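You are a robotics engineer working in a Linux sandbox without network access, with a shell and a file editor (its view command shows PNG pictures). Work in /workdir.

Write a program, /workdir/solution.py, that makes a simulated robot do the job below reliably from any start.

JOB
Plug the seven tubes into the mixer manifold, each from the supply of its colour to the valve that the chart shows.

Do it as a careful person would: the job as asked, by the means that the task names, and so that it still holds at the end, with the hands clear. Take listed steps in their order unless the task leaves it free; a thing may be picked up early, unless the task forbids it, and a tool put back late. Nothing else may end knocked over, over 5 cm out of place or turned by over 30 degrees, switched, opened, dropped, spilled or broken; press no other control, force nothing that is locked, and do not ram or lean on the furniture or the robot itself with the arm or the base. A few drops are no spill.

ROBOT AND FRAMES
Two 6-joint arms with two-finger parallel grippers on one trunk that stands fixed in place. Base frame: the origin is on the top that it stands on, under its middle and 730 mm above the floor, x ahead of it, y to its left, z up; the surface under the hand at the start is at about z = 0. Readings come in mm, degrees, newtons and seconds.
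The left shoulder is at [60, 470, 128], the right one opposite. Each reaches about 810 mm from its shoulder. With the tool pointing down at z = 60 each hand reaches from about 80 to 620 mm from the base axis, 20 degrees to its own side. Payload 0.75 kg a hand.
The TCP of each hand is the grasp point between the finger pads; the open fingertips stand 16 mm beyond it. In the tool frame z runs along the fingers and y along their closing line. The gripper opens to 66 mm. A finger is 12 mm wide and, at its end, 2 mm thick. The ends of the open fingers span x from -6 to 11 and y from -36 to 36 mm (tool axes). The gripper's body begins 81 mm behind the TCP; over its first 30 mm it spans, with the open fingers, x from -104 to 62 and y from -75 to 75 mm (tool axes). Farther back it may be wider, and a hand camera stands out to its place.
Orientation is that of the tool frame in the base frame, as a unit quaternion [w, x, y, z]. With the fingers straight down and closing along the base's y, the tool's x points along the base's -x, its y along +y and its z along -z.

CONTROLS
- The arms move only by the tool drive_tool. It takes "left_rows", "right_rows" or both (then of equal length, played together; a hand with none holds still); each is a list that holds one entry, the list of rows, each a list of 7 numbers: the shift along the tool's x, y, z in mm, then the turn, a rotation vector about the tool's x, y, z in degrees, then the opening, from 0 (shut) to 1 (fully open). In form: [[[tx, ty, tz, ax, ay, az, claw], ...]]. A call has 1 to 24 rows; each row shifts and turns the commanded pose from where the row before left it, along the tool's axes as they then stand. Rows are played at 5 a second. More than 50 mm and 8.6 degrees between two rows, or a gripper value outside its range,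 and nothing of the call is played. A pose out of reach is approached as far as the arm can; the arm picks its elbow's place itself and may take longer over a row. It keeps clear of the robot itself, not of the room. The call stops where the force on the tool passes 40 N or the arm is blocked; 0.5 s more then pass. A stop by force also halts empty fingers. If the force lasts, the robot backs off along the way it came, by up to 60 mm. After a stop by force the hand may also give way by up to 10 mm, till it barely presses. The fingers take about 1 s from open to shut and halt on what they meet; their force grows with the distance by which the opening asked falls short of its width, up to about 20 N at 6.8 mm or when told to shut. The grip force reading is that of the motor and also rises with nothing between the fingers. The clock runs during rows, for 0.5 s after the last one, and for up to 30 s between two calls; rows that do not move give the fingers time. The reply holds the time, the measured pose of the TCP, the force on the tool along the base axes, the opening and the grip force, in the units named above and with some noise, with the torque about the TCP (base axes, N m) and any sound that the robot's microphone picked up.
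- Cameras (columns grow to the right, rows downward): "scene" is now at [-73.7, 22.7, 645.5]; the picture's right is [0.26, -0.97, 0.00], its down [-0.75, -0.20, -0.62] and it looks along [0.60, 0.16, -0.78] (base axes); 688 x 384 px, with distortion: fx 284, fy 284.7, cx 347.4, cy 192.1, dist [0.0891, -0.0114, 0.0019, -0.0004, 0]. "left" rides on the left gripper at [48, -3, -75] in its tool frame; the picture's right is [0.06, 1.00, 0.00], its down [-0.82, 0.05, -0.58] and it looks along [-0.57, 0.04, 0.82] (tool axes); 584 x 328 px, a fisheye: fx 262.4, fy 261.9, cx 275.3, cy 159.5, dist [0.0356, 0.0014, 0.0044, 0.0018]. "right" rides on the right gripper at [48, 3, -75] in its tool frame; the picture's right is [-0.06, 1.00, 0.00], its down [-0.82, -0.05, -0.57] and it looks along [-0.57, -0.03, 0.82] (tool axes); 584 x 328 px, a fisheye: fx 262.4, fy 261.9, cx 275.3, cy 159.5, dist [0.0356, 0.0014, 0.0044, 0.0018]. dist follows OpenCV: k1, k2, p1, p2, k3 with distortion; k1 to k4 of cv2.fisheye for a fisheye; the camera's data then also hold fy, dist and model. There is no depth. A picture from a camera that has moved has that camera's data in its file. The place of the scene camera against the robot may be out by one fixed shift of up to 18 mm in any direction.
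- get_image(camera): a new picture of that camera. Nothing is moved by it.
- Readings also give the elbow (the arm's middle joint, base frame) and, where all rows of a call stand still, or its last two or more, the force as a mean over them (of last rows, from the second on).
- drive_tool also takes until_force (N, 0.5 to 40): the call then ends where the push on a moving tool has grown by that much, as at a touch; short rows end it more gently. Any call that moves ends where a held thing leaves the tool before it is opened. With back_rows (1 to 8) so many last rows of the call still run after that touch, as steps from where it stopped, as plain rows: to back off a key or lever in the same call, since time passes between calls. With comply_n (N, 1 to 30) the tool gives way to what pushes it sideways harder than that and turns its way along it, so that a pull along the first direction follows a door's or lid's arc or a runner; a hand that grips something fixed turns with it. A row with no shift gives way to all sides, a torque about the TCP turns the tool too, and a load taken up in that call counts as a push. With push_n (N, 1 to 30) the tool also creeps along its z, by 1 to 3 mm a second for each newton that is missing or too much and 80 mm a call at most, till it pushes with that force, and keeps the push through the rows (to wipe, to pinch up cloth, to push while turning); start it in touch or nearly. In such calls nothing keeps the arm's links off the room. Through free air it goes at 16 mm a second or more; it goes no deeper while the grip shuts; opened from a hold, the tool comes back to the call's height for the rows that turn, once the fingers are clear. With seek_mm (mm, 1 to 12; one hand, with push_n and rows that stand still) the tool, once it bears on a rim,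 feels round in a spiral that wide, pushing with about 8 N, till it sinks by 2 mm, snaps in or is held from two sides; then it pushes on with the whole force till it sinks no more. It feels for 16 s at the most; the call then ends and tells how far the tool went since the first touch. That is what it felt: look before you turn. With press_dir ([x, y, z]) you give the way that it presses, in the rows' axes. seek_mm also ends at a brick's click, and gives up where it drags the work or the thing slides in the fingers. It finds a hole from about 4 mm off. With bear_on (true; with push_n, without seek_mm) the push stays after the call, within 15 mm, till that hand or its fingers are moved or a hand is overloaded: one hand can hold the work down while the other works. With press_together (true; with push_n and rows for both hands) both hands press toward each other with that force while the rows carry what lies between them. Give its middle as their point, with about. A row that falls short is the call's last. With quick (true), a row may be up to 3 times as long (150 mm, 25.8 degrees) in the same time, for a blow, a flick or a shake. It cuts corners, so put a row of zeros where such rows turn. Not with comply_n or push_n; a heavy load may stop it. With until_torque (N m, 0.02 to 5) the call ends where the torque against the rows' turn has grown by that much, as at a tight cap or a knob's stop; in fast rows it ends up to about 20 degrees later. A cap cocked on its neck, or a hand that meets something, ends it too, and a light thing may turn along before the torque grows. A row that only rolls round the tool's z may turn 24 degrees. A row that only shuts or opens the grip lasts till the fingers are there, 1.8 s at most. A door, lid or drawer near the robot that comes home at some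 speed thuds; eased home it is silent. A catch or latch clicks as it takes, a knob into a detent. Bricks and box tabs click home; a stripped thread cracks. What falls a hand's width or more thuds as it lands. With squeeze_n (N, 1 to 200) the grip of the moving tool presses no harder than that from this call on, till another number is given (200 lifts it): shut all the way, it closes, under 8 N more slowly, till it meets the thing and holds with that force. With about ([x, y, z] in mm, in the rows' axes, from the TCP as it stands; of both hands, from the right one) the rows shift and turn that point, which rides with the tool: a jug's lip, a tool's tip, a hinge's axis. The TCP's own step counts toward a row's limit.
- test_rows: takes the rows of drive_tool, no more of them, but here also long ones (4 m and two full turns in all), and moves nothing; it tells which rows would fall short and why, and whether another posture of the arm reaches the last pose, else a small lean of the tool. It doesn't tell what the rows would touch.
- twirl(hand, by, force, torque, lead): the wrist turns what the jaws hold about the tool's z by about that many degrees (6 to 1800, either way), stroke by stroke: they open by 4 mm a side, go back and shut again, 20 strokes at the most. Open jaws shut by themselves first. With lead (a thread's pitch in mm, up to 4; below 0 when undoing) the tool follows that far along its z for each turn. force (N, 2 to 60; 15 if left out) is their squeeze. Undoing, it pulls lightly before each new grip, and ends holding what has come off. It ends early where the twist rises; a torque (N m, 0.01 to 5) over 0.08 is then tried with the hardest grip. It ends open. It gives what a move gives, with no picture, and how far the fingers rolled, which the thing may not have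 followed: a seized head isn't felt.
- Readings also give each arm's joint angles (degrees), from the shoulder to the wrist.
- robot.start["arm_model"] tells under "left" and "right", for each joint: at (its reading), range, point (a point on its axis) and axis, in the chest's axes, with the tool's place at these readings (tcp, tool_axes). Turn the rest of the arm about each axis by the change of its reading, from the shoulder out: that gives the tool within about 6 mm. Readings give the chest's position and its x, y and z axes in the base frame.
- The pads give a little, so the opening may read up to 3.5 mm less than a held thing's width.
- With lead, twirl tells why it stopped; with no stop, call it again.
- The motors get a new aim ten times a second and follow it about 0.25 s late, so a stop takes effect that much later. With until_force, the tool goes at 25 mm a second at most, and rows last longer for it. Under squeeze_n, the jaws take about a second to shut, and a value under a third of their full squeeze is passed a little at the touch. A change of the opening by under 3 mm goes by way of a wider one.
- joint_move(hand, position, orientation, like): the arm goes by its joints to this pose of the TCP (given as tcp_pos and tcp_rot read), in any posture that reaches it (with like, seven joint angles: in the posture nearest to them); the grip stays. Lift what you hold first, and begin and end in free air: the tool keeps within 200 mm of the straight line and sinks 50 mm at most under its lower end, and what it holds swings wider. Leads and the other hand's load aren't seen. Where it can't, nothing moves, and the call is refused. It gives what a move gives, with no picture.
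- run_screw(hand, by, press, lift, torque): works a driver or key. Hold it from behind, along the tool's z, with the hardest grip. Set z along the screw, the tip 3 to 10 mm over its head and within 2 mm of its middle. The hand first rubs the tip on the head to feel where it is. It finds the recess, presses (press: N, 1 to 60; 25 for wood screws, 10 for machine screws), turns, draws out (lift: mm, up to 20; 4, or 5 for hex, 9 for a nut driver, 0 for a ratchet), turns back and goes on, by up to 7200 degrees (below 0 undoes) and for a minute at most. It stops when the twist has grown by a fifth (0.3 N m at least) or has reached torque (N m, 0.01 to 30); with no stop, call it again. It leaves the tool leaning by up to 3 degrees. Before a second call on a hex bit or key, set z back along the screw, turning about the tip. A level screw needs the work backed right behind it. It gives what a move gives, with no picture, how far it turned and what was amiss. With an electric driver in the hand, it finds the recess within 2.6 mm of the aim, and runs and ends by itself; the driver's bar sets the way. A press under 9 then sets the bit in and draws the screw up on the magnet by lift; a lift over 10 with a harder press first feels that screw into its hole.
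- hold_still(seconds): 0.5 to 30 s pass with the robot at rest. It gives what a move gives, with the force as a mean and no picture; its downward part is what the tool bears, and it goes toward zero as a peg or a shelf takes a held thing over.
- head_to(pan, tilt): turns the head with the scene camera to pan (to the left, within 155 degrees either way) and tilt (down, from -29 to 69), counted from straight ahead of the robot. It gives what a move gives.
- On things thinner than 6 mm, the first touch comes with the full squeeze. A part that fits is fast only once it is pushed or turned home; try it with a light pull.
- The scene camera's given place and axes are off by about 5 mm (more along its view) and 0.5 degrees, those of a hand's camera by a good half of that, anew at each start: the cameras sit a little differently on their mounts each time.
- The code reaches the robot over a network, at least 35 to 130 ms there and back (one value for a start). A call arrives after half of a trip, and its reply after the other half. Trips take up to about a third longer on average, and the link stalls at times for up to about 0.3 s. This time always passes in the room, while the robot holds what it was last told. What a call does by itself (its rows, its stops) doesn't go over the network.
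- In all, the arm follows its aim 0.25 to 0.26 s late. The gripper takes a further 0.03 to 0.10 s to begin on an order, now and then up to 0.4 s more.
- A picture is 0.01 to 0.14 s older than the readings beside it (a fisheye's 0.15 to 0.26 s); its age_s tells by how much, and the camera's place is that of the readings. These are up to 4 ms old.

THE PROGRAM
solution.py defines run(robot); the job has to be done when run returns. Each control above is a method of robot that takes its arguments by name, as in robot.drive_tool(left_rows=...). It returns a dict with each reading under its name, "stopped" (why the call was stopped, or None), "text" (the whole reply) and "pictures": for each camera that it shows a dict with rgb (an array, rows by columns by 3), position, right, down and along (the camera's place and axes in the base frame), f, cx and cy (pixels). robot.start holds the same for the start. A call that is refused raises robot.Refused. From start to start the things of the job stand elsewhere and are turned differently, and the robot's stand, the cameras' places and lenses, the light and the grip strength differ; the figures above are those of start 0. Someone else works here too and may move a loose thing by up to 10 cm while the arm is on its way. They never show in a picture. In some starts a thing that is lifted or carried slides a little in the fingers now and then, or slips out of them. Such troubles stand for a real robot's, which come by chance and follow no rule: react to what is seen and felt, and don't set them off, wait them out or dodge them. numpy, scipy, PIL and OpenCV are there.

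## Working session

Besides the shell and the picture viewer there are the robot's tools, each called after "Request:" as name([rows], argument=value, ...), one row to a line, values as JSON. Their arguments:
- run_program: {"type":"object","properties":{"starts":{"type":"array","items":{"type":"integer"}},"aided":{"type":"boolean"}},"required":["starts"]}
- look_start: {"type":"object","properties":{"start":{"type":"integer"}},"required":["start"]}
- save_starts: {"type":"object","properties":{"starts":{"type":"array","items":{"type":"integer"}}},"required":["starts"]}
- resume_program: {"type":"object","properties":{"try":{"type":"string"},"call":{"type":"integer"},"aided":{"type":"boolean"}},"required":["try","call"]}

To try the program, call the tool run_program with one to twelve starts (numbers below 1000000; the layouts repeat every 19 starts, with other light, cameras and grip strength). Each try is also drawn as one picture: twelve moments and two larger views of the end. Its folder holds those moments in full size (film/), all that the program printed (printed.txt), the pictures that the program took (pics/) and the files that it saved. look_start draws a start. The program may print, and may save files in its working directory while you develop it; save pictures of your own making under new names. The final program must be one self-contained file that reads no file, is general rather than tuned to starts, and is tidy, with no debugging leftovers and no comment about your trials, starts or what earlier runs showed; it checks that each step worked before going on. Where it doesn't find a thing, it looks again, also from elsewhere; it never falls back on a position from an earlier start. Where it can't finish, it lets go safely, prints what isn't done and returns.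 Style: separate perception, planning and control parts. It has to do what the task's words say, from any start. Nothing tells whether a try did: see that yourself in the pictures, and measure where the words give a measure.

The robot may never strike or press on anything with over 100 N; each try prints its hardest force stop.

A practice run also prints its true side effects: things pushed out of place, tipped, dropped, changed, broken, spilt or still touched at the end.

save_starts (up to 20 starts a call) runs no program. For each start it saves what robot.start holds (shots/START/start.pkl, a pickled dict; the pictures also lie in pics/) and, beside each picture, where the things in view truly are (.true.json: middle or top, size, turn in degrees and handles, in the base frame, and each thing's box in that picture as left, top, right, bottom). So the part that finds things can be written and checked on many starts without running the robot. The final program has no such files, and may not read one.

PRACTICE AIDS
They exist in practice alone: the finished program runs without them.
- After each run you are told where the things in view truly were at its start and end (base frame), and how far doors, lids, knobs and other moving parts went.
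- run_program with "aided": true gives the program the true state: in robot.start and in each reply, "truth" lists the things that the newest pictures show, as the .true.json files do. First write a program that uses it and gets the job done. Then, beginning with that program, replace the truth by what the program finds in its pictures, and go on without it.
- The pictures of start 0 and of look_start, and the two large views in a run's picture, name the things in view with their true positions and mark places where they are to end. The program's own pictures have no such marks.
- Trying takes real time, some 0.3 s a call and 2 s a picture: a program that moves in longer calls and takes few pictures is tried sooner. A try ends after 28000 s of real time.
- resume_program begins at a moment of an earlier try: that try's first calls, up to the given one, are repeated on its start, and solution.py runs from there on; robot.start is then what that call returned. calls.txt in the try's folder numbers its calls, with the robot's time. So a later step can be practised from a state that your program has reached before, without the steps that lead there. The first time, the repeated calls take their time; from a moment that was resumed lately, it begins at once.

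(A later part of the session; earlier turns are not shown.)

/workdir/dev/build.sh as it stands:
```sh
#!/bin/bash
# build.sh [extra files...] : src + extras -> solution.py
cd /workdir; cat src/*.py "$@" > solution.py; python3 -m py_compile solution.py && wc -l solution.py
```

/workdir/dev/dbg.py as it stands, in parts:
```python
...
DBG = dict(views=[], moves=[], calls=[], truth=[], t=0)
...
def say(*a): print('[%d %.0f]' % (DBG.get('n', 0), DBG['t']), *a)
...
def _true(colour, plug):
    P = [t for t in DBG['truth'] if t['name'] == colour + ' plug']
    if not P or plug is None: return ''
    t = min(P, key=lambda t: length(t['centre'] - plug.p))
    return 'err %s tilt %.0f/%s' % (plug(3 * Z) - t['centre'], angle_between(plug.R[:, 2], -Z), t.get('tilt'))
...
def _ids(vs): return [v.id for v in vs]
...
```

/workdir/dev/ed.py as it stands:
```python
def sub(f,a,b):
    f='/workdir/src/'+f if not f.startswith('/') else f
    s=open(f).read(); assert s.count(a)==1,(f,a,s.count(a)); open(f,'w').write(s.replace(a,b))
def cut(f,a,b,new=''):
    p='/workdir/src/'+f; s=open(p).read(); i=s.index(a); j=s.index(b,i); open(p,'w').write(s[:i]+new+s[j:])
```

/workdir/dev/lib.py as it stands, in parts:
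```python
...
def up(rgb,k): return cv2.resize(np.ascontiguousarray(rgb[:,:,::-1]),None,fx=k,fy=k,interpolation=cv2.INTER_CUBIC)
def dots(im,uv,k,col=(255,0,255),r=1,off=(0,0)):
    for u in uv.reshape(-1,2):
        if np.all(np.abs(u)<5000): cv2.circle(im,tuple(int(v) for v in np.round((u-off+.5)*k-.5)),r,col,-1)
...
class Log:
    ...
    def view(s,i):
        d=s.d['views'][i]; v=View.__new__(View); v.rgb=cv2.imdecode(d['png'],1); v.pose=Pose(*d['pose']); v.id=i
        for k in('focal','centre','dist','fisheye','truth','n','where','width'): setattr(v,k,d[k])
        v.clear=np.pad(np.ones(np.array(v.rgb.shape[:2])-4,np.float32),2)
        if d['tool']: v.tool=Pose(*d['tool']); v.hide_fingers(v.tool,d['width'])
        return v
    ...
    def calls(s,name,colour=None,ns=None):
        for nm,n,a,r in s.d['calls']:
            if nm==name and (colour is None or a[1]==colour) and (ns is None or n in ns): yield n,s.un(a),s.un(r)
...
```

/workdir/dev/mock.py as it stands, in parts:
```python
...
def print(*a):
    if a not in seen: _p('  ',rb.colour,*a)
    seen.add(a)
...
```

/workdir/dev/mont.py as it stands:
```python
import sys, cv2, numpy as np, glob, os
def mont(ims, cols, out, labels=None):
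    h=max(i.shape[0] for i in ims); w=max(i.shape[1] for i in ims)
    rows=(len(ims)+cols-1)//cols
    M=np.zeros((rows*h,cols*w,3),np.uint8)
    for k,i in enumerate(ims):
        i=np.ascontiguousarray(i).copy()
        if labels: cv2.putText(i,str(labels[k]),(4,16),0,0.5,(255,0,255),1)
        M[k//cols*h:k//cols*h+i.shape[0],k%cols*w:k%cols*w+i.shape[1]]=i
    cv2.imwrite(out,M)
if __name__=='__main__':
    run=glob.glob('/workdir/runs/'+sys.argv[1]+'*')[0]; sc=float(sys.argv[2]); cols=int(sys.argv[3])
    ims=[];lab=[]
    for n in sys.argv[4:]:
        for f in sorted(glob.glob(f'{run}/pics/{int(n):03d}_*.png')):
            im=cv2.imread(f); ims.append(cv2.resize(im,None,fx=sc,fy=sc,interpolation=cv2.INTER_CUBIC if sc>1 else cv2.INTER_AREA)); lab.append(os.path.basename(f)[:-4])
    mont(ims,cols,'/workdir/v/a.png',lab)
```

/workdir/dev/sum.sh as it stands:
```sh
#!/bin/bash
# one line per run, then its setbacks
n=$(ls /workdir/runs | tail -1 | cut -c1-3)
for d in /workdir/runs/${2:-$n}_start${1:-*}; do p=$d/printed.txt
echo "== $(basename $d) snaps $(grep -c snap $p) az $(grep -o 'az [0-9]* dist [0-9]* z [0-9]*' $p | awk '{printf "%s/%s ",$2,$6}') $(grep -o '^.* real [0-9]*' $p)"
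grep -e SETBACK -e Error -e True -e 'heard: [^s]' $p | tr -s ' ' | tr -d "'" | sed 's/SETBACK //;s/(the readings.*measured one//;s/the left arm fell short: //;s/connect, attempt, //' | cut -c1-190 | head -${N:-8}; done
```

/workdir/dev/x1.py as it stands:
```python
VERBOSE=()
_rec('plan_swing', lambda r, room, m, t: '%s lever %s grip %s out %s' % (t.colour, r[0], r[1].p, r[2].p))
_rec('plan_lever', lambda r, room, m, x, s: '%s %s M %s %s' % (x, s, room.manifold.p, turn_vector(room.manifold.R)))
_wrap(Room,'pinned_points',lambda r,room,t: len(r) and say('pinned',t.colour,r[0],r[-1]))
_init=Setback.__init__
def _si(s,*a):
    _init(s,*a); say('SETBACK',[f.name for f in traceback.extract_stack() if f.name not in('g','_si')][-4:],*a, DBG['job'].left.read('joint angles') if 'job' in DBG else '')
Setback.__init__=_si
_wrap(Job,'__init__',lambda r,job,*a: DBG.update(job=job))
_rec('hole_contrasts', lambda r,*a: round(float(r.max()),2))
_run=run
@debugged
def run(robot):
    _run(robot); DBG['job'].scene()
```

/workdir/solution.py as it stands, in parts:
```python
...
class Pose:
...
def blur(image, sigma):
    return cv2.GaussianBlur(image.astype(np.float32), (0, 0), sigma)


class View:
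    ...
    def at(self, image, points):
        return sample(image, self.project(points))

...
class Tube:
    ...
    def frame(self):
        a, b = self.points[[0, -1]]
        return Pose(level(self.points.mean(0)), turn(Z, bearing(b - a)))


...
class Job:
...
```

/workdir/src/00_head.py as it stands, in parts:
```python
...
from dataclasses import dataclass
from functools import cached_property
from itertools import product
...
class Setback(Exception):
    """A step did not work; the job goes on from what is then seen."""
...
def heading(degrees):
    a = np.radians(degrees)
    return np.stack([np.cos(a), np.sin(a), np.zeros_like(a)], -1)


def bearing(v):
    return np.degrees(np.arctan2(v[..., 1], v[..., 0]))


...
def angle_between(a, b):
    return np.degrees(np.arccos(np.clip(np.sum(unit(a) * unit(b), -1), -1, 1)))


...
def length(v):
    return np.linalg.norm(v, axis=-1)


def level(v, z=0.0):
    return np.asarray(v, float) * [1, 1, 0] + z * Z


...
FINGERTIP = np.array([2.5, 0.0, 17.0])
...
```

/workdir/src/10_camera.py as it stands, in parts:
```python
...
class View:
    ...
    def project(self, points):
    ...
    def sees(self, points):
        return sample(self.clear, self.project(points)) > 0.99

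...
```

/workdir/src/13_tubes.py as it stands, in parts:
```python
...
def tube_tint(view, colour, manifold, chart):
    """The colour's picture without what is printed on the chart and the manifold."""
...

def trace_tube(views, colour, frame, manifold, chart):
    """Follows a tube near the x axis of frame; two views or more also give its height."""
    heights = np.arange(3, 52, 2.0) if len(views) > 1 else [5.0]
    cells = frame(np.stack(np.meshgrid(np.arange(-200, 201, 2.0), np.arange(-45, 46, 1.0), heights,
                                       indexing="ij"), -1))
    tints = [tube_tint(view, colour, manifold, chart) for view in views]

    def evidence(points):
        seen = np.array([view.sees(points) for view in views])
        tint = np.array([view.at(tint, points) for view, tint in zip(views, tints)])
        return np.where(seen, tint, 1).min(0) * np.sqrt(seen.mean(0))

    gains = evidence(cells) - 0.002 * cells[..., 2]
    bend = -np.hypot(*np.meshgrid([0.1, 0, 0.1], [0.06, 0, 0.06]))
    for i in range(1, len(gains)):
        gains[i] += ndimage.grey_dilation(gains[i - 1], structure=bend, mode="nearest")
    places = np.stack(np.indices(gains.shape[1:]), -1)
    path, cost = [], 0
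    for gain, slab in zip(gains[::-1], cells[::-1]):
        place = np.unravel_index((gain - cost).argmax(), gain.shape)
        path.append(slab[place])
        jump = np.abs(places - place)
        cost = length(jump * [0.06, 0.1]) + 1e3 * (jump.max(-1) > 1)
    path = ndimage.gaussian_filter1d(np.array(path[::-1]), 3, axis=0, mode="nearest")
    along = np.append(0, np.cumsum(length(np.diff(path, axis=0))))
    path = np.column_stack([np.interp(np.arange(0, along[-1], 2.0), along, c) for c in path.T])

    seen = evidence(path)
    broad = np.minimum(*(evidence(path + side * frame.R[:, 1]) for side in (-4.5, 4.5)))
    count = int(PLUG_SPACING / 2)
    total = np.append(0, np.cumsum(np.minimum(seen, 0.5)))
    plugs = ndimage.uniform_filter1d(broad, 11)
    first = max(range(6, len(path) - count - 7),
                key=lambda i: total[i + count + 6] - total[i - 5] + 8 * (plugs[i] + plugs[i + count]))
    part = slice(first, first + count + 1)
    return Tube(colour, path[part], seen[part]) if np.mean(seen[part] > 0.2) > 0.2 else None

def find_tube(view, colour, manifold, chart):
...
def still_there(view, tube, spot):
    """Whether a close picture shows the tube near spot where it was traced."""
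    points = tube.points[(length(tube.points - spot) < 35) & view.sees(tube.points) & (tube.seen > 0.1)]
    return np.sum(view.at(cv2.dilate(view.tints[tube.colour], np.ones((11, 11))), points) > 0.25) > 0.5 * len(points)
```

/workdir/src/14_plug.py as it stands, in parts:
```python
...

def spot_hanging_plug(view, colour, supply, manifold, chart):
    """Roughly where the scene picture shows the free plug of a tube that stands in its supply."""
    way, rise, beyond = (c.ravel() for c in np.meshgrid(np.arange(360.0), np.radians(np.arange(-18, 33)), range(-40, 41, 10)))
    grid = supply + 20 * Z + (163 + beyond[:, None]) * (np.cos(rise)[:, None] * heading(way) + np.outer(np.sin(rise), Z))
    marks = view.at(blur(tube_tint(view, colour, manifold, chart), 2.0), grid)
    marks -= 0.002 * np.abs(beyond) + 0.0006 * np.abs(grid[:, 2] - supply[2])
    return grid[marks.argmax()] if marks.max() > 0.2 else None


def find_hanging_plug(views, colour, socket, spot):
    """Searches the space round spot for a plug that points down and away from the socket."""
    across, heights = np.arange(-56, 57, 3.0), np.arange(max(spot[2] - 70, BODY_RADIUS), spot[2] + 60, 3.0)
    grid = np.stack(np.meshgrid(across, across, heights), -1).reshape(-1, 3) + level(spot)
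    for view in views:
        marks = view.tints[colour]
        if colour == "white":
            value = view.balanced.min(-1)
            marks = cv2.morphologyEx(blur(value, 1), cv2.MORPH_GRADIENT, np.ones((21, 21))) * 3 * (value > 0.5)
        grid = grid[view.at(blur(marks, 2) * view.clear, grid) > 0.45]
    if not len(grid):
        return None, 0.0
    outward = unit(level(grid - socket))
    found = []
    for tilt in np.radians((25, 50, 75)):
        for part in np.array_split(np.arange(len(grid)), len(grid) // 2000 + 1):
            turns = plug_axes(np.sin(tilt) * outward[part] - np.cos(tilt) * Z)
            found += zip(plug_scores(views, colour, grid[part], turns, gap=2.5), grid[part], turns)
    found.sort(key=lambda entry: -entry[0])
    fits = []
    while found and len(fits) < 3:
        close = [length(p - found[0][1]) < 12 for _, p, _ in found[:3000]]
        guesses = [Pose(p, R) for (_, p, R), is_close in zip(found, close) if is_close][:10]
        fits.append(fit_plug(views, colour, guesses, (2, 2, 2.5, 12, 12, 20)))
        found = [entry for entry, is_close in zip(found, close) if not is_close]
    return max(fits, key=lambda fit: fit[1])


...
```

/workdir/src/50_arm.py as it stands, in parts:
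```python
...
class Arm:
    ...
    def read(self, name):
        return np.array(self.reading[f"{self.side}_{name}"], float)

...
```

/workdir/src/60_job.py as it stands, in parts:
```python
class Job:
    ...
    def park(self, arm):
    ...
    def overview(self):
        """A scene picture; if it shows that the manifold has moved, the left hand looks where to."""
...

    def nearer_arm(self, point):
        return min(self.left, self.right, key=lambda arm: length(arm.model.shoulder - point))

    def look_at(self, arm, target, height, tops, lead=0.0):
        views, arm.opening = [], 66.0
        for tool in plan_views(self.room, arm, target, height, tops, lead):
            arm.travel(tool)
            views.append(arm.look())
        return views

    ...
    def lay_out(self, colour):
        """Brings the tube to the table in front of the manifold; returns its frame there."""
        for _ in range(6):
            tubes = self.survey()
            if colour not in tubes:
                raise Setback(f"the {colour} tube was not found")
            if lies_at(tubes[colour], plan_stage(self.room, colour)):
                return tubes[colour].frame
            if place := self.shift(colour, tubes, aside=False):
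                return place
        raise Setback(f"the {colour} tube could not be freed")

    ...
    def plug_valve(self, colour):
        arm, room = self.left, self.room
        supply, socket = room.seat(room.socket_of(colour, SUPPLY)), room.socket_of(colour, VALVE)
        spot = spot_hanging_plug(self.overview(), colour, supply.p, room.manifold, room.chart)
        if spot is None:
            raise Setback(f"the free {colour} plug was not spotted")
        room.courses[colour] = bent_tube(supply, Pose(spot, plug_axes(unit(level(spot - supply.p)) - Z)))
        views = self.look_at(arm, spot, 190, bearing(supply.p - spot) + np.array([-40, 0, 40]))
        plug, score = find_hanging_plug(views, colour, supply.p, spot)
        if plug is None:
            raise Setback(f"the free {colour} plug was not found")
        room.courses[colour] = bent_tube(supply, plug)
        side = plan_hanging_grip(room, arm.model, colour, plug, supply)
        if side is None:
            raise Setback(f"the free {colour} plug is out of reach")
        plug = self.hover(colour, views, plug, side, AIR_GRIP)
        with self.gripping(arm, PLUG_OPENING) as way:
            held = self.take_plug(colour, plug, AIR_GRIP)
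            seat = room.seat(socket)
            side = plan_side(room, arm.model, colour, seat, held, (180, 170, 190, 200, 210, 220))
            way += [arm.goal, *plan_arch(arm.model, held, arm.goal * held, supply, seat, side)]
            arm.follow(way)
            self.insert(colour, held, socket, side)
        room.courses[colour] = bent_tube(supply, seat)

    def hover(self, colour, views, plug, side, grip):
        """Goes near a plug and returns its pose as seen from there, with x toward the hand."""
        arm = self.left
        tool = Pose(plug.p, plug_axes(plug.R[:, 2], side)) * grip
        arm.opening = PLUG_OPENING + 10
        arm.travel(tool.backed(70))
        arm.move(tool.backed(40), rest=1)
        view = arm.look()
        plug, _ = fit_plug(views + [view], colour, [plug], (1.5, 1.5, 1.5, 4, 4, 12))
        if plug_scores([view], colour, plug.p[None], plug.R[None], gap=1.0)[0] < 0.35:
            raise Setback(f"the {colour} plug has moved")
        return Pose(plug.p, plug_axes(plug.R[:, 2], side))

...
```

Request:
run_program(starts=[46,84,52,21], aided=true)

```text
start 46: the program ran to its end; ended at 1247 s after 744 calls; force stops 0; side effects: none; picture: runs/039_start46/film.png
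truly, at the start (base frame, mm): brown tube middle [220.0, 338.0, 6.0]; brown plug middle [109.0, 288.0, 7.0], turned 114.0 degrees; brown plug middle [331.0, 388.0, 8.0], turned 115.0 degrees; white tube middle [267.0, -118.0, 6.0]; white plug middle [160.0, -176.0, 7.0], turned 118.0 degrees; white plug middle [374.0, -58.0, 8.0], turned 120.0 degrees; yellow tube middle [409.0, 530.0, 5.0]; yellow plug middle [287.0, 522.0, 7.0], turned 94.0 degrees; yellow plug middle [531.0, 538.0, 7.0], turned 94.0 degrees; green tube middle [329.0, 115.0, 6.0]; green plug middle [207.0, 115.0, 21.0], turned 89.0 degrees; green plug middle [453.0, 115.0, 18.0], turned 94.0 degrees; orange tube middle [315.0, 374.0, 5.0]; orange plug middle [193.0, 379.0, 7.0], turned 88.0 degrees; orange plug middle [437.0, 369.0, 7.0], turned 88.0 degrees; blue tube middle [331.0, -79.0, 5.0]
truly, at the end (base frame, mm): brown tube middle [337.0, 275.0, 105.0]; brown plug middle [299.0, 238.0, 40.0], turned 153.0 degrees; brown plug middle [373.0, 311.0, 40.0], turned 1.0 degrees; white tube middle [333.0, 292.0, 105.0]; white plug middle [372.0, 273.0, 41.0], turned 178.0 degrees; white plug middle [300.0, 313.0, 41.0], turned 13.0 degrees; yellow tube middle [335.0, 219.0, 106.0]; yellow plug middle [297.0, 199.0, 40.0], turned 172.0 degrees; yellow plug middle [371.0, 235.0, 41.0], turned -44.0 degrees; green tube middle [339.0, 237.0, 102.0]; green plug middle [370.0, 197.0, 40.0], turned 178.0 degrees; green plug middle [299.0, 275.0, 40.0], turned 50.0 degrees; orange tube middle [333.0, 122.0, 105.0]; orange plug middle [294.0, 86.0, 40.0], turned -90.0 degrees; orange plug middle [368.0, 159.0, 40.0], turned -87.0 degrees; blue tube middle [328.0, 141.0, 105.0]

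start 84: the program ran to its end; ended at 1191 s after 733 calls; force stops 0; side effects: none; picture: runs/039_start84/film.png
truly, at the start (base frame, mm): brown tube middle [220.0, 338.0, 6.0]; brown plug middle [109.0, 288.0, 7.0], turned 114.0 degrees; brown plug middle [331.0, 388.0, 8.0], turned 115.0 degrees; white tube middle [267.0, -118.0, 6.0]; white plug middle [160.0, -176.0, 7.0], turned 118.0 degrees; white plug middle [374.0, -58.0, 8.0], turned 120.0 degrees; yellow tube middle [409.0, 530.0, 5.0]; yellow plug middle [287.0, 522.0, 7.0], turned 94.0 degrees; yellow plug middle [531.0, 538.0, 7.0], turned 94.0 degrees; green tube middle [329.0, 115.0, 6.0]; green plug middle [207.0, 115.0, 21.0], turned 89.0 degrees; green plug middle [453.0, 115.0, 18.0], turned 94.0 degrees; orange tube middle [315.0, 374.0, 5.0]; orange plug middle [193.0, 379.0, 7.0], turned 88.0 degrees; orange plug middle [437.0, 369.0, 7.0], turned 88.0 degrees; blue tube middle [331.0, -79.0, 5.0]
truly, at the end (base frame, mm): brown tube middle [338.0, 277.0, 105.0]; brown plug middle [297.0, 240.0, 40.0], turned 147.0 degrees; brown plug middle [373.0, 312.0, 41.0], turned 1.0 degrees; white tube middle [334.0, 294.0, 105.0]; white plug middle [371.0, 274.0, 40.0], turned -179.0 degrees; white plug middle [301.0, 316.0, 40.0], turned -23.0 degrees; yellow tube middle [332.0, 221.0, 106.0]; yellow plug middle [295.0, 202.0, 40.0], turned -150.0 degrees; yellow plug middle [369.0, 236.0, 41.0], turned -43.0 degrees; green tube middle [341.0, 248.0, 88.0]; green plug middle [367.0, 198.0, 40.0], turned 133.0 degrees; green plug middle [299.0, 278.0, 40.0], turned 120.0 degrees; orange tube middle [328.0, 125.0, 105.0]; orange plug middle [290.0, 89.0, 40.0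], turned -87.0 degrees; orange plug middle [365.0, 160.0, 40.0], turned -88.0 degrees; blue tube middle [325.0, 144.0, 105.0]

start 52: the program ran to its end; ended at 1206 s after 748 calls; force stops 0; side effects: none; picture: runs/039_start52/film.png
truly, at the start (base frame, mm): brown tube middle [288.0, 309.0, 30.0]; brown plug middle [224.0, 210.0, 11.0], turned 138.0 degrees; brown plug middle [355.0, 407.0, 11.0], turned 152.0 degrees; white tube middle [405.0, -131.0, 5.0]; white plug middle [284.0, -126.0, 7.0], turned 87.0 degrees; white plug middle [527.0, -137.0, 7.0], turned 87.0 degrees; yellow tube middle [307.0, 474.0, 5.0]; yellow plug middle [192.0, 433.0, 7.0], turned 110.0 degrees; yellow plug middle [422.0, 516.0, 7.0], turned 110.0 degrees; green tube middle [375.0, 18.0, 24.0]; green plug middle [266.0, 69.0, 43.0], turned 67.0 degrees; green plug middle [486.0, -30.0, 9.0], turned 69.0 degrees; orange tube middle [382.0, 397.0, 5.0]; orange plug middle [261.0, 406.0, 8.0], turned 84.0 degrees; orange plug middle [504.0, 390.0, 7.0], turned 88.0 degrees; blue tube middle [362.0, 10.0, 4.0]
truly, at the end (base frame, mm): brown tube middle [352.0, 284.0, 105.0]; brown plug middle [313.0, 247.0, 40.0], turned 138.0 degrees; brown plug middle [387.0, 321.0, 40.0], turned 2.0 degrees; white tube middle [347.0, 303.0, 106.0]; white plug middle [386.0, 283.0, 40.0], turned 179.0 degrees; white plug middle [314.0, 323.0, 41.0], turned 20.0 degrees; yellow tube middle [350.0, 228.0, 106.0]; yellow plug middle [311.0, 209.0, 40.0], turned -135.0 degrees; yellow plug middle [385.0, 245.0, 40.0], turned -45.0 degrees; green tube middle [352.0, 247.0, 103.0]; green plug middle [384.0, 208.0, 40.0], turned 179.0 degrees; green plug middle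 [313.0, 285.0, 41.0], turned 24.0 degrees; orange tube middle [346.0, 133.0, 105.0]; orange plug middle [309.0, 96.0, 40.0], turned -132.0 degrees; orange plug middle [382.0, 169.0, 40.0], turned -43.0 degrees; blue tube middle [343.0, 150.0, 105.0]

start 21: the program ran to its end; ended at 1038 s after 667 calls; force stops 0; side effects: none; picture: runs/039_start21/film.png
truly, at the start (base frame, mm): brown tube middle [285.0, 392.0, 24.0]; brown plug middle [223.0, 496.0, 8.0], turned -149.0 degrees; brown plug middle [345.0, 287.0, 42.0], turned -151.0 degrees; white tube middle [340.0, -124.0, 5.0]; white plug middle [221.0, -99.0, 7.0], turned 78.0 degrees; white plug middle [460.0, -149.0, 7.0], turned 78.0 degrees; yellow tube middle [305.0, 405.0, 11.0]; yellow plug middle [199.0, 345.0, 8.0], turned -61.0 degrees; yellow plug middle [410.0, 467.0, 7.0], turned -59.0 degrees; green tube middle [389.0, 1.0, 5.0]; green plug middle [267.0, 5.0, 7.0], turned 88.0 degrees; green plug middle [510.0, -3.0, 7.0], turned 88.0 degrees; orange tube middle [367.0, 387.0, 6.0]; orange plug middle [245.0, 392.0, 8.0], turned -4.0 degrees; orange plug middle [489.0, 375.0, 8.0], turned 174.0 degrees; blue tube middle [288.0, -24.0, 5.0]
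truly, at the end (base frame, mm): brown tube middle [384.0, 268.0, 104.0]; brown plug middle [349.0, 227.0, 40.0], turned -132.0 degrees; brown plug middle [415.0, 308.0, 41.0], turned -87.0 degrees; white tube middle [378.0, 287.0, 106.0]; white plug middle [418.0, 270.0, 40.0], turned -178.0 degrees; white plug middle [343.0, 302.0, 40.0], turned -14.0 degrees; yellow tube middle [388.0, 213.0, 106.0]; yellow plug middle [352.0, 189.0, 40.0], turned -106.0 degrees; yellow plug middle [421.0, 232.0, 40.0], turned 0.0 degrees; green tube middle [389.0, 231.0, 103.0]; green plug middle [424.0, 194.0, 40.0], turned -180.0 degrees; green plug middle [346.0, 264.0, 40.0], turned -9.0 degrees; orange tube middle [395.0, 118.0, 105.0]; orange plug middle [362.0, 76.0, 40.0], turned -176.0 degrees; orange plug middle [427.0, 156.0, 40.0], turned 1.0 degrees; blue tube middle [389.0, 133.0, 105.0]
```

```bash
cd /workdir && bash dev/sum.sh; grep -h -e 'Not done' -e 'All seven' runs/039*/printed.txt; cat dev/last.sh dev/scenes.py
```

```text
== 039_start21 snaps 14 az 175/50 173/43 183/45 170/37 234/112 174/43 168/53  [667 1038] real 1039
[38 77] lies_on (orange, brown, True)
[42 82] lies_on (yellow, orange, True)
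== 039_start46 snaps 14 az 179/50 176/48 174/54 227/123 152/52 184/49 177/46  [744 1247] real 1206
[48 91] heard: thud
[188 340] lies_on (white, blue, True)
[188 340] lies_on (green, blue, True)
[212 377] lies_on (green, blue, True)
== 039_start52 snaps 14 az 190/49 176/50 176/51 194/47 184/120 183/47 176/46  [748 1206] real 1144
[40 81] lies_on (red, brown, True)
[44 86] lies_on (orange, red, True)
[127 230] lies_on (brown, red, True)
[127 230] lies_on (orange, red, True)
[131 235] lies_on (orange, brown, True)
[155 270] lies_on (brown, red, True)
== 039_start84 snaps 14 az 194/48 172/37 167/54 247/25 240/107 178/51 174/47 176/50  [733 1191] real 1156
[74 149] [shift, unpin, swing_out, take_tube] the green tube has moved [ 35. 41.4 0. 57.3 15. 91.7 -122.7]
[85 172] [shift, unpin, swing_out, take_tube] the green tube has moved [ 35.1 41.3 0. 57.4 15. 91.4 -122.3]
[215 387] lies_on (white, blue, True)
[453 760] [work, plug_valve] the free green plug is out of reach [ 72.5 32.9 0. 68.1 -34.2 94.4 -10.8]
All seven tubes are plugged in as the chart shows.
All seven tubes are plugged in as the chart shows.
All seven tubes are plugged in as the chart shows.
All seven tubes are plugged in as the chart shows.
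#!/bin/bash
n=$(ls /workdir/runs | tail -1 | cut -c1-3)
for d in /workdir/runs/${2:-$n}_start${1:-*}; do echo "== $(basename $d)"; grep -v '^ *$' $d/printed.txt | tr -s ' ' | cut -c1-200; done
exec(open('/workdir/dev/lib.py').read())
ims=[];lab=[]
for a in sys.argv[2:]:
    r,*sl=a.split(':'); L=Log(r); I=[i for i,v in enumerate(L.d['views']) if not v['fisheye'] and v['where'][-1]!='prepare']
    for i in I[slice(*[int(x) if x else None for x in sl or ['','']])]:
        v=L.view(i); ims.append(cv2.resize(v.rgb[100:270,190:490,::-1],None,fx=1.3,fy=1.3,interpolation=cv2.INTER_CUBIC)); lab.append(f'{r[4:]} {i} n{v.n}')
mont(ims,int(sys.argv[1]),'/workdir/v/a.png',lab)
```

```bash
cd /workdir && cat > dev/fin.py <<'E'
exec(open('/workdir/dev/lib.py').read())
ims=[];lab=[]
for d in sorted(glob.glob('/workdir/runs/'+sys.argv[1])):
    L=Log(os.path.basename(d)); I=[i for i,v in enumerate(L.d['views']) if v['fisheye']]
    v=L.view(I[-1]); ims.append(cv2.resize(v.rgb[0:250,100:480,::-1],None,fx=2,fy=2,interpolation=cv2.INTER_CUBIC)); lab.append(L.name)
mont(ims,2,'/workdir/v/a.png',lab)
E
python3 dev/fin.py '039*'; sed -n 1,400p runs/039_start46/printed.txt | grep -n -B6 -A4 thud | cut -c1-200; sed -n 44,50p runs/039_start46/calls.txt | cut -c1-300
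```

```text
15-[34 69] track_manifold (12, '[-7.3 -4.3  0.2] [-0.1 -0.6 -1.2]')
16-[34 69] cal [-0.8 -0.1 -0.4  0.8  0.6 -2.4] [ 45.1   3.  -70.5] [338.  189.7  34.2] [0.2 0.3 0.3 0.3 0.2]
17-[40 82] pinned green [-75.4 -76.8 -29.9] [ 72.1 -74.9 -24.5]
18-[40 82] pinned green [-75.4 -76.8 -29.9] [ 72.1 -74.9 -24.5]
19-[40 82] pinned green [-75.4 -76.8 -29.9] [ 72.1 -74.9 -24.5]
20-[40 82] plan_swing green lever 62.0 grip [227.5 113.7  17. ] out [270.  -19.3  29. ]
21:[48 91] heard: thud
22-[48 91] plan_lever 62.0 -1 M [339.9 189.   34.1] [-1.   0.2 -2.3]
23-[72 146] lies_on ('blue', 'green', False)
24-[72 146] pinned green [  22.7 -141.4  -33.6] [ 75.9 -96.1 -31.5]
25-[72 146] pinned green [  22.7 -141.4  -33.6] [ 75.9 -96.1 -31.5]
44 87.4 s drive_tool
45 88.3 s drive_tool
46 89.1 s drive_tool
47 89.9 s drive_tool
48 91.2 s drive_tool
49 95.2 s drive_tool
50 97.5 s drive_tool
```

View /workdir/v/a.png

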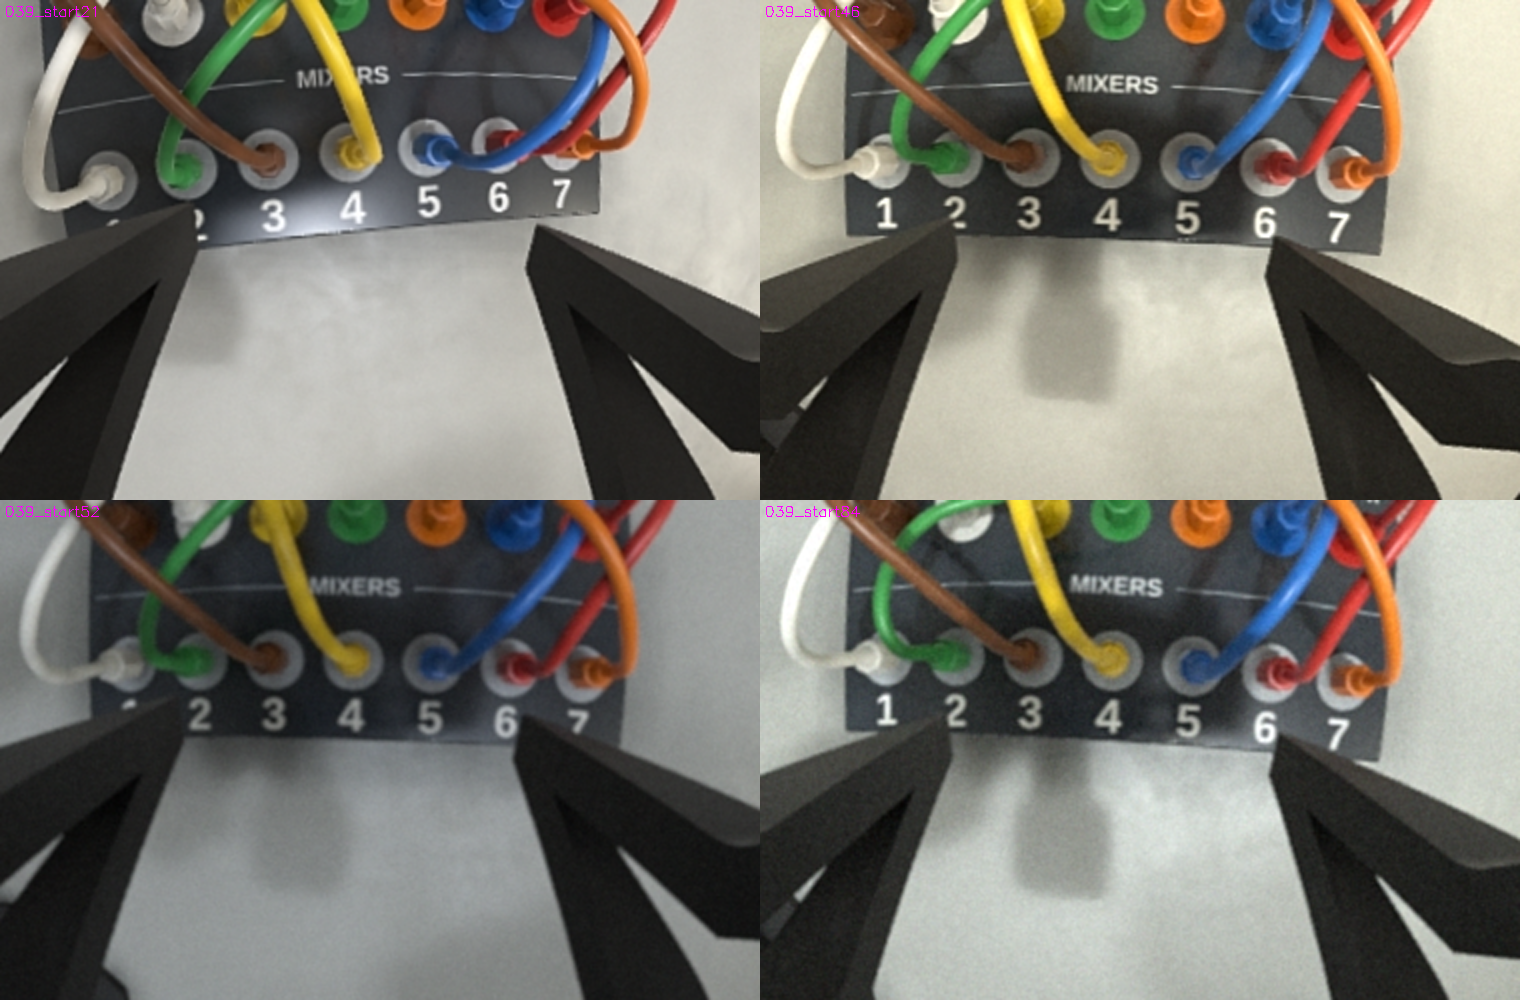

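```bash
cd /workdir && cat > dev/t19.py <<'E'
exec(open('/workdir/dev/lib.py').read())
ims=[];lab=[]
for run in('039_start84','038_start65'):
    L=Log(run)
    for n,a,r in L.calls('plan_swing'):
        tube=a[2]; i=next(i for i,v in enumerate(L.d['views']) if v['n']>n and 'take_tube' in v['where']); v=L.view(i)
        spot=r[1](FINGERTIP); P=tube.points[(length(tube.points - spot) < 35) & v.sees(tube.points) & (tube.seen > 0.1)]
        if spot[0]<300: continue
        im=up(v.rgb[40:240,170:400],2); dots(im,v.project(P),2,off=(170,40)); ims.append(im); lab.append(f'{n} {still_there(v,tube,spot)}')
        print(n,tube.points[[0,-1]],[t['centre'] for t in v.truth if t['name']=='green plug'])
L=Log('039_start84')
for n,a,r in L.calls('find_hanging_plug','green'):
    print(n,a[3],r[0].p,r[1],[t['centre'] for t in a[0][0].truth if t['name']=='green plug'])
    for v in a[0]:
        im=cv2.resize(v.rgb[:,60:520,::-1].copy(),None,fx=1,fy=1); dots(im,v.project(r[0].p),1,r=3,off=(60,0)); ims.append(np.pad(im,((0,72),(0,0),(0,0)))); lab.append(str(n))
mont(ims,3,'/workdir/v/a.png',lab)
E
python3 dev/t19.py
```

```text
71 [[267.8  -25.96   6.28]
 [435.43 123.8   18.45]] [[252.0, -29.0, 14.0], [435.0, 130.0, 11.0]]
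82 [[267.   -27.42   3.65]
 [433.57 123.22  18.22]] [[252.0, -29.0, 14.0], [435.0, 130.0, 11.0]]
93 [[267.03 -27.89   5.02]
 [435.95 122.81  14.6 ]] [[252.0, -29.0, 14.0], [435.0, 130.0, 11.0]]
79 [[266.8  -27.3    7.16]
 [434.13 121.84  15.27]] [[251.0, -29.0, 17.0], [433.0, 130.0, 11.0]]
91 [[266.54 -26.87   5.9 ]
 [433.88 122.22  15.01]] [[251.0, -29.0, 17.0], [433.0, 130.0, 11.0]]
453 [385.87  49.5   21.42] [329.96  87.87  24.59] 0.4370479565075869 [[367.0, 198.0, 40.0], [308.0, 55.0, 93.0]]
459 [296.53  59.25 103.02] [297.06  59.   107.09] 0.7010739261318966 [[367.0, 198.0, 40.0], [287.0, 59.0, 107.0]]
```

View /workdir/v/a.png

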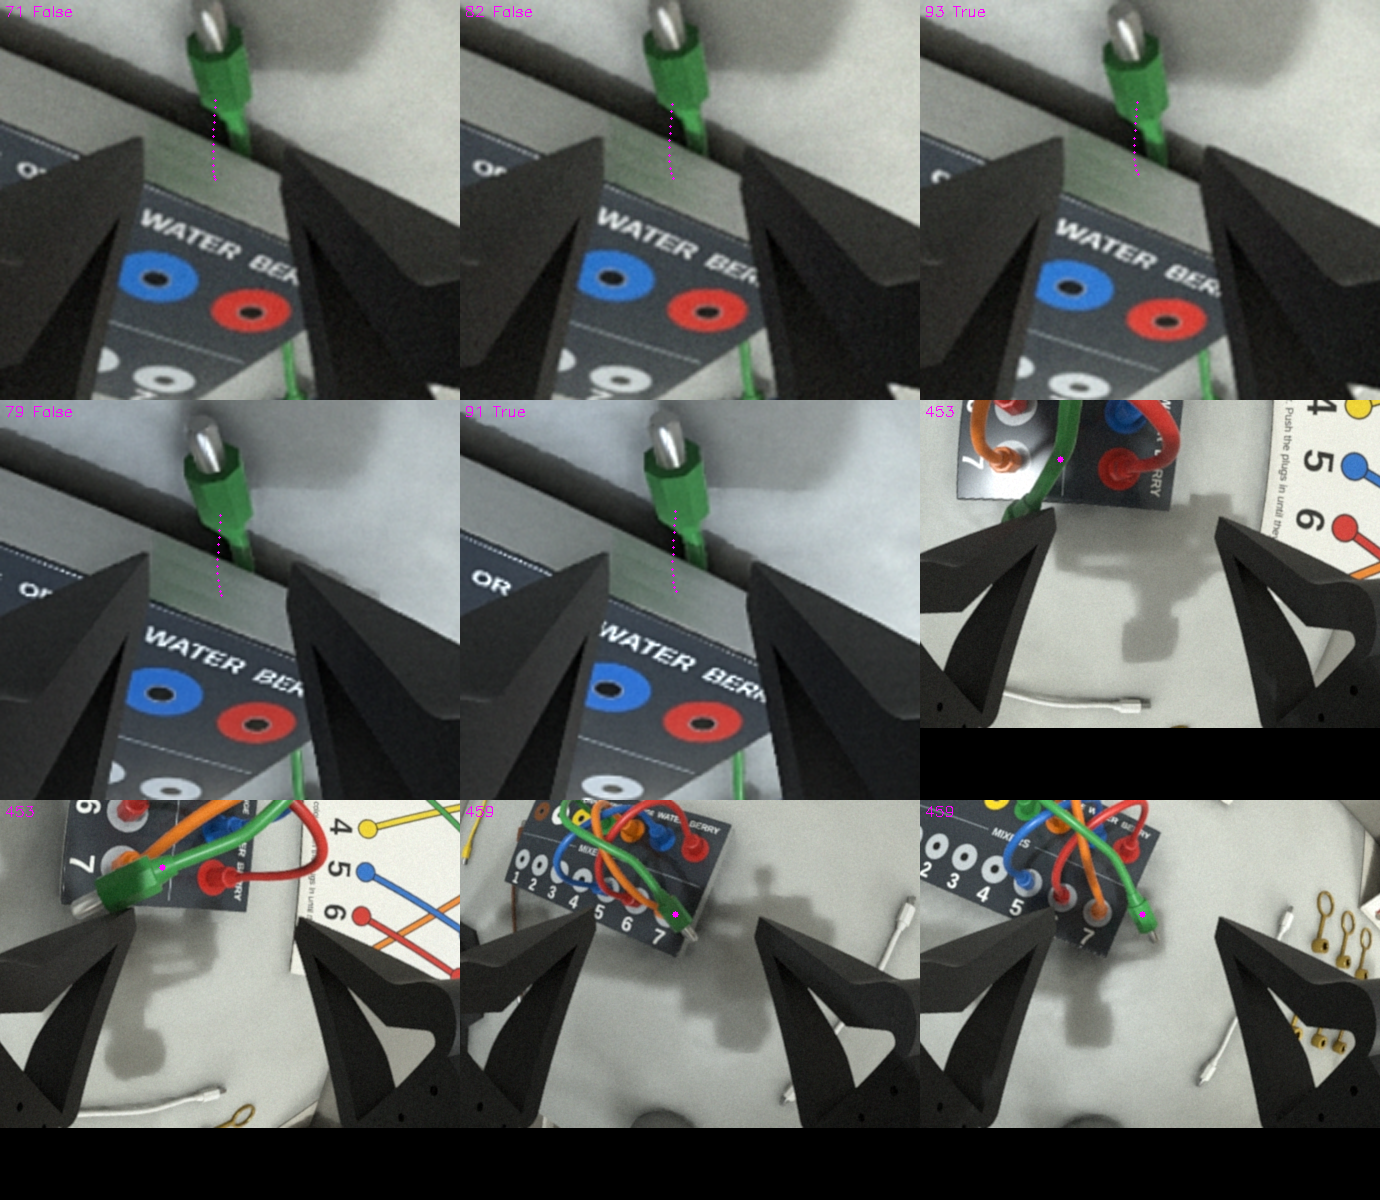

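```bash
cd /workdir && wc -c solution.py && cat src/*.py | wc -c && python3 - <<'E'
exec(open('dev/ed.py').read())
sub('13_tubes.py','''    points = tube.points[(length(tube.points - spot) < 35) & view.sees(tube.points) & (tube.seen > 0.1)]
    return np.sum(view.at(cv2.dilate(view.tints[tube.colour], np.ones((11, 11))), points) > 0.25) > 0.5 * len(points)
''','''    distances = length(level(tube.points - spot))
    close = distances < min(35, 8 + distances[[0, -1]].min())
    points = tube.points[close & view.sees(tube.points) & (tube.seen > 0.1)]
    tint = cv2.dilate(view.tints[tube.colour], np.ones((11, 11)))
    return np.sum(view.at(tint, points) > 0.25) > 0.5 * len(points)
''')
cut('14_plug.py','def spot_hanging_plug','def find_hanging_plug','''def spot_hanging_plug(views, colour, supply, manifold, chart):
    """Roughly where distant views show the free plug of a tube that stands in its supply."""
    spans = np.arange(360.0), np.radians(np.arange(-18, 33)), np.arange(-40, 41, 10)
    way, rise, beyond = (c.ravel() for c in np.meshgrid(*spans))
    rays = np.cos(rise)[:, None] * heading(way) + np.outer(np.sin(rise), Z)
    grid = supply + 20 * Z + (163 + beyond[:, None]) * rays
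    tints = [blur(tube_tint(view, colour, manifold, chart), 5.0 if view.fisheye else 2.0) for view in views]
    marks = agreed_tint(views, tints, grid) - 0.002 * np.abs(beyond) - 0.0006 * np.abs(grid[:, 2] - supply[2])
    return grid[marks.argmax()] if marks.max() > 0.2 else None


''')
sub('13_tubes.py','''def trace_tube(''','''def agreed_tint(views, tints, points):
    """The least tint that the views show at each point; a point that some cannot see counts less."""
    seen = np.array([view.sees(points) for view in views])
    values = np.array([view.at(tint, points) for view, tint in zip(views, tints)])
    return np.where(seen, values, 1).min(0) * np.sqrt(seen.mean(0))


def trace_tube(''')
sub('13_tubes.py','''    tints = [tube_tint(view, colour, manifold, chart) for view in views]

    def evidence(points):
        seen = np.array([view.sees(points) for view in views])
        tint = np.array([view.at(tint, points) for view, tint in zip(views, tints)])
        return np.where(seen, tint, 1).min(0) * np.sqrt(seen.mean(0))

''','''    evidence = partial(agreed_tint, views, [tube_tint(view, colour, manifold, chart) for view in views])

    # The best smooth path through the cells, by dynamic programming.
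''')
sub('13_tubes.py','''    seen = evidence(path)
''','''    # The tube is the stretch of that path that has a plug's width at both ends.
    seen = evidence(path)
''')
sub('00_head.py','import cached_property','import cached_property, partial')
sub('60_job.py','''        spot = spot_hanging_plug(self.overview(), colour, supply.p, room.manifold, room.chart)
        if spot is None:
            raise Setback(f"the free {colour} plug was not spotted")
''','''        spot = self.spot_free_plug(colour, supply.p)
''')
sub('60_job.py','''    def hover(self''','''    def spot_free_plug(self, colour, supply):
        """Where the free plug is; unless it plainly hangs toward the robot, the hand looks from above."""
        room = self.room
        spot = spot_hanging_plug([self.overview()], colour, supply, room.manifold, room.chart)
        if spot is None or angle_between(level(spot - supply), -X) > 30:
            target = supply - 80 * X if spot is None else supply + 0.8 * (spot - supply)
            views = self.look_at(self.left, level(target, 70), 260, bearing(supply - target) + np.array([-40, 0, 40]))
            spot = spot_hanging_plug(views, colour, supply, room.manifold, room.chart)
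        if spot is None:
            raise Setback(f"the free {colour} plug was not spotted")
        return spot

    def hover(self''')
sub('60_job.py','''            if colour not in tubes:
                raise Setback(f"the {colour} tube was not found")
''','''            if colour not in tubes:
                tubes[colour] = self.search(colour)
''')
sub('60_job.py','''    def nearer_arm(''','''    def search(self, colour):
        """Looks with the hands for a tube that the scene picture does not show."""
        room = self.room
        for place in room.manifold([(0, 260, 0), (-180, 0, 0), (0, -260, 0)]):
            arm = self.nearer_arm(place)
            views = self.look_at(arm, place, 300, [0, 180], lead=40)
            self.park(arm)
            for view in views:
                if tube := find_tube(view, colour, room.manifold, room.chart):
                    return tube
        raise Setback(f"the {colour} tube was not found")

    def nearer_arm(''')
E
cat > dev/t20.py <<'E'
exec(open('/workdir/dev/lib.py').read())
for d in sorted(glob.glob('runs/03[89]_*')):
    L=Log(os.path.basename(d)); o=[]
    for nm in('plan_swing','plan_carry'):
      for n,a,r in L.calls(nm):
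        i=next(i for i,v in enumerate(L.d['views']) if v['n']>n and 'take_tube' in v['where']); v=L.view(i)
        o.append(int(still_there(v,a[2],(r[1] if nm=='plan_swing' else r[0][0])(FINGERTIP))))
      o.append('|')
    print(L.name,*o)
E
python3 dev/t20.py
```

```text
89925 solution.py
84465
038_start46 1 1 | |
038_start65 1 1 1 | |
039_start21 | 1 1 1 1 1 1 1 1 |
039_start46 1 1 | 1 1 1 1 1 1 1 1 1 |
039_start52 | 1 1 1 1 1 1 1 1 1 1 1 |
039_start84 1 1 1 1 | 1 1 1 1 1 1 1 1 |
```

```bash
cd /workdir && cat > dev/x6.py <<'E'
_c=Job.connect
def _conn(s,c): DBG['c']=c; _c(s,c)
Job.connect=_conn
_ft=find_tube
def find_tube(v,c,*a):
    r=_ft(v,c,*a)
    if c!=DBG.get('c'): return r
    say('find',c,v.id,r and r.frame.p); return r if v.fisheye else None
_sp=spot_hanging_plug
def spot_hanging_plug(vs,c,*a):
    r=_sp(vs,c,*a); say('spot',c,_ids(vs),r,r is not None and _true(c,Pose(r,np.eye(3))))
    return r if len(vs)>1 or c=='green' else None
E
bash dev/build.sh dev/dbg.py dev/x1.py dev/x6.py; wc -c solution.py
```

```text
1901 solution.py
92006 solution.py
```

Request:
run_program(starts=[84,5,13], aided=true)

```text
start 84: the program ran to its end; ended at 1572 s after 951 calls; force stops 0; side effects: none; picture: runs/040_start84/film.png
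truly, at the start (base frame, mm): brown tube middle [220.0, 338.0, 6.0]; brown plug middle [109.0, 288.0, 7.0], turned 114.0 degrees; brown plug middle [331.0, 388.0, 8.0], turned 115.0 degrees; white tube middle [267.0, -118.0, 6.0]; white plug middle [160.0, -176.0, 7.0], turned 118.0 degrees; white plug middle [374.0, -58.0, 8.0], turned 120.0 degrees; yellow tube middle [409.0, 530.0, 5.0]; yellow plug middle [287.0, 522.0, 7.0], turned 94.0 degrees; yellow plug middle [531.0, 538.0, 7.0], turned 94.0 degrees; green tube middle [329.0, 115.0, 6.0]; green plug middle [207.0, 115.0, 21.0], turned 89.0 degrees; green plug middle [453.0, 115.0, 18.0], turned 94.0 degrees; orange tube middle [315.0, 374.0, 5.0]; orange plug middle [193.0, 379.0, 7.0], turned 88.0 degrees; orange plug middle [437.0, 369.0, 7.0], turned 88.0 degrees; blue tube middle [331.0, -79.0, 5.0]
truly, at the end (base frame, mm): brown tube middle [338.0, 277.0, 104.0]; brown plug middle [297.0, 240.0, 40.0], turned -169.0 degrees; brown plug middle [373.0, 312.0, 40.0], turned -44.0 degrees; white tube middle [333.0, 299.0, 104.0]; white plug middle [371.0, 275.0, 40.0], turned -179.0 degrees; white plug middle [300.0, 316.0, 41.0], turned 12.0 degrees; yellow tube middle [332.0, 221.0, 106.0]; yellow plug middle [295.0, 202.0, 40.0], turned -122.0 degrees; yellow plug middle [369.0, 237.0, 40.0], turned -44.0 degrees; green tube middle [392.0, 168.0, 138.0]; green plug middle [367.0, 199.0, 41.0], turned -177.0 degrees; green plug middle [403.0, 136.0, 137.0], turned -135.0 degrees; orange tube middle [328.0, 126.0, 105.0]; orange plug middle [289.0, 89.0, 40.0], turned 135.0 degrees; orange plug middle [365.0, 160.0, 40.0], turned 46.0 degrees; blue tube middle [325.0, 143.0, 105.0]

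start 5: the program ran to its end; ended at 1114 s after 719 calls; force stops 1, the hardest at 40 N; side effects: none; picture: runs/040_start5/film.png
truly, at the start (base frame, mm): brown tube middle [194.0, 357.0, 6.0]; brown plug middle [82.0, 309.0, 7.0], turned 115.0 degrees; brown plug middle [310.0, 397.0, 7.0], turned 109.0 degrees; white tube middle [284.0, -105.0, 5.0]; white plug middle [162.0, -110.0, 7.0], turned 92.0 degrees; white plug middle [406.0, -101.0, 7.0], turned 92.0 degrees; yellow tube middle [322.0, 554.0, 5.0]; yellow plug middle [201.0, 569.0, 7.0], turned 83.0 degrees; yellow plug middle [443.0, 539.0, 7.0], turned 83.0 degrees; green tube middle [238.0, 20.0, 5.0]; green plug middle [116.0, 35.0, 7.0], turned 83.0 degrees; green plug middle [359.0, 6.0, 7.0], turned 83.0 degrees; orange tube middle [206.0, 354.0, 9.0]; orange plug middle [84.0, 346.0, 8.0], turned 95.0 degrees; orange plug middle [328.0, 357.0, 8.0], turned 90.0 degrees; blue tube middle [281.0, -41.0, 5.0]
truly, at the end (base frame, mm): brown tube middle [274.0, 254.0, 105.0]; brown plug middle [235.0, 220.0, 40.0], turned 146.0 degrees; brown plug middle [313.0, 288.0, 41.0], turned 3.0 degrees; white tube middle [271.0, 271.0, 105.0]; white plug middle [310.0, 251.0, 40.0], turned -180.0 degrees; white plug middle [241.0, 295.0, 40.0], turned -83.0 degrees; yellow tube middle [270.0, 200.0, 106.0]; yellow plug middle [231.0, 182.0, 41.0], turned 170.0 degrees; yellow plug middle [307.0, 213.0, 40.0], turned -44.0 degrees; green tube middle [273.0, 215.0, 103.0]; green plug middle [303.0, 175.0, 40.0], turned 44.0 degrees; green plug middle [238.0, 257.0, 41.0], turned 145.0 degrees; orange tube middle [262.0, 99.0, 105.0]; orange plug middle [222.0, 69.0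, 41.0], turned -66.0 degrees; orange plug middle [300.0, 137.0, 40.0], turned -131.0 degrees; blue tube middle [257.0, 121.0, 105.0]

start 13: the program ran to its end; ended at 1115 s after 754 calls; force stops 0; side effects: none; picture: runs/040_start13/film.png
truly, at the start (base frame, mm): brown tube middle [363.0, 417.0, 5.0]; brown plug middle [241.0, 416.0, 7.0], turned 90.0 degrees; brown plug middle [485.0, 418.0, 7.0], turned 90.0 degrees; white tube middle [324.0, -92.0, 5.0]; white plug middle [202.0, -94.0, 7.0], turned 91.0 degrees; white plug middle [446.0, -90.0, 7.0], turned 91.0 degrees; yellow tube middle [306.0, 489.0, 5.0]; yellow plug middle [187.0, 460.0, 7.0], turned 104.0 degrees; yellow plug middle [424.0, 518.0, 7.0], turned 104.0 degrees; green tube middle [476.0, -20.0, 8.0]; green plug middle [355.0, -27.0, 8.0], turned 92.0 degrees; green plug middle [598.0, -14.0, 7.0], turned 93.0 degrees; orange tube middle [337.0, 346.0, 5.0]; orange plug middle [217.0, 323.0, 7.0], turned 101.0 degrees; orange plug middle [456.0, 370.0, 7.0], turned 101.0 degrees; blue tube middle [326.0, 11.0, 5.0]
truly, at the end (base frame, mm): brown tube middle [362.0, 269.0, 105.0]; brown plug middle [330.0, 228.0, 41.0], turned -178.0 degrees; brown plug middle [394.0, 310.0, 40.0], turned -43.0 degrees; white tube middle [356.0, 286.0, 105.0]; white plug middle [398.0, 273.0, 40.0], turned -179.0 degrees; white plug middle [322.0, 303.0, 40.0], turned 5.0 degrees; yellow tube middle [368.0, 214.0, 106.0]; yellow plug middle [334.0, 190.0, 40.0], turned -166.0 degrees; yellow plug middle [402.0, 235.0, 40.0], turned -43.0 degrees; green tube middle [367.0, 229.0, 103.0]; green plug middle [406.0, 198.0, 40.0], turned 1.0 degrees; green plug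 middle [326.0, 266.0, 40.0], turned -168.0 degrees; orange tube middle [379.0, 117.0, 105.0]; orange plug middle [346.0, 77.0, 41.0], turned 48.0 degrees; orange plug middle [410.0, 160.0, 40.0], turned 135.0 degrees; blue tube middle [372.0, 135.0, 105.0]
```

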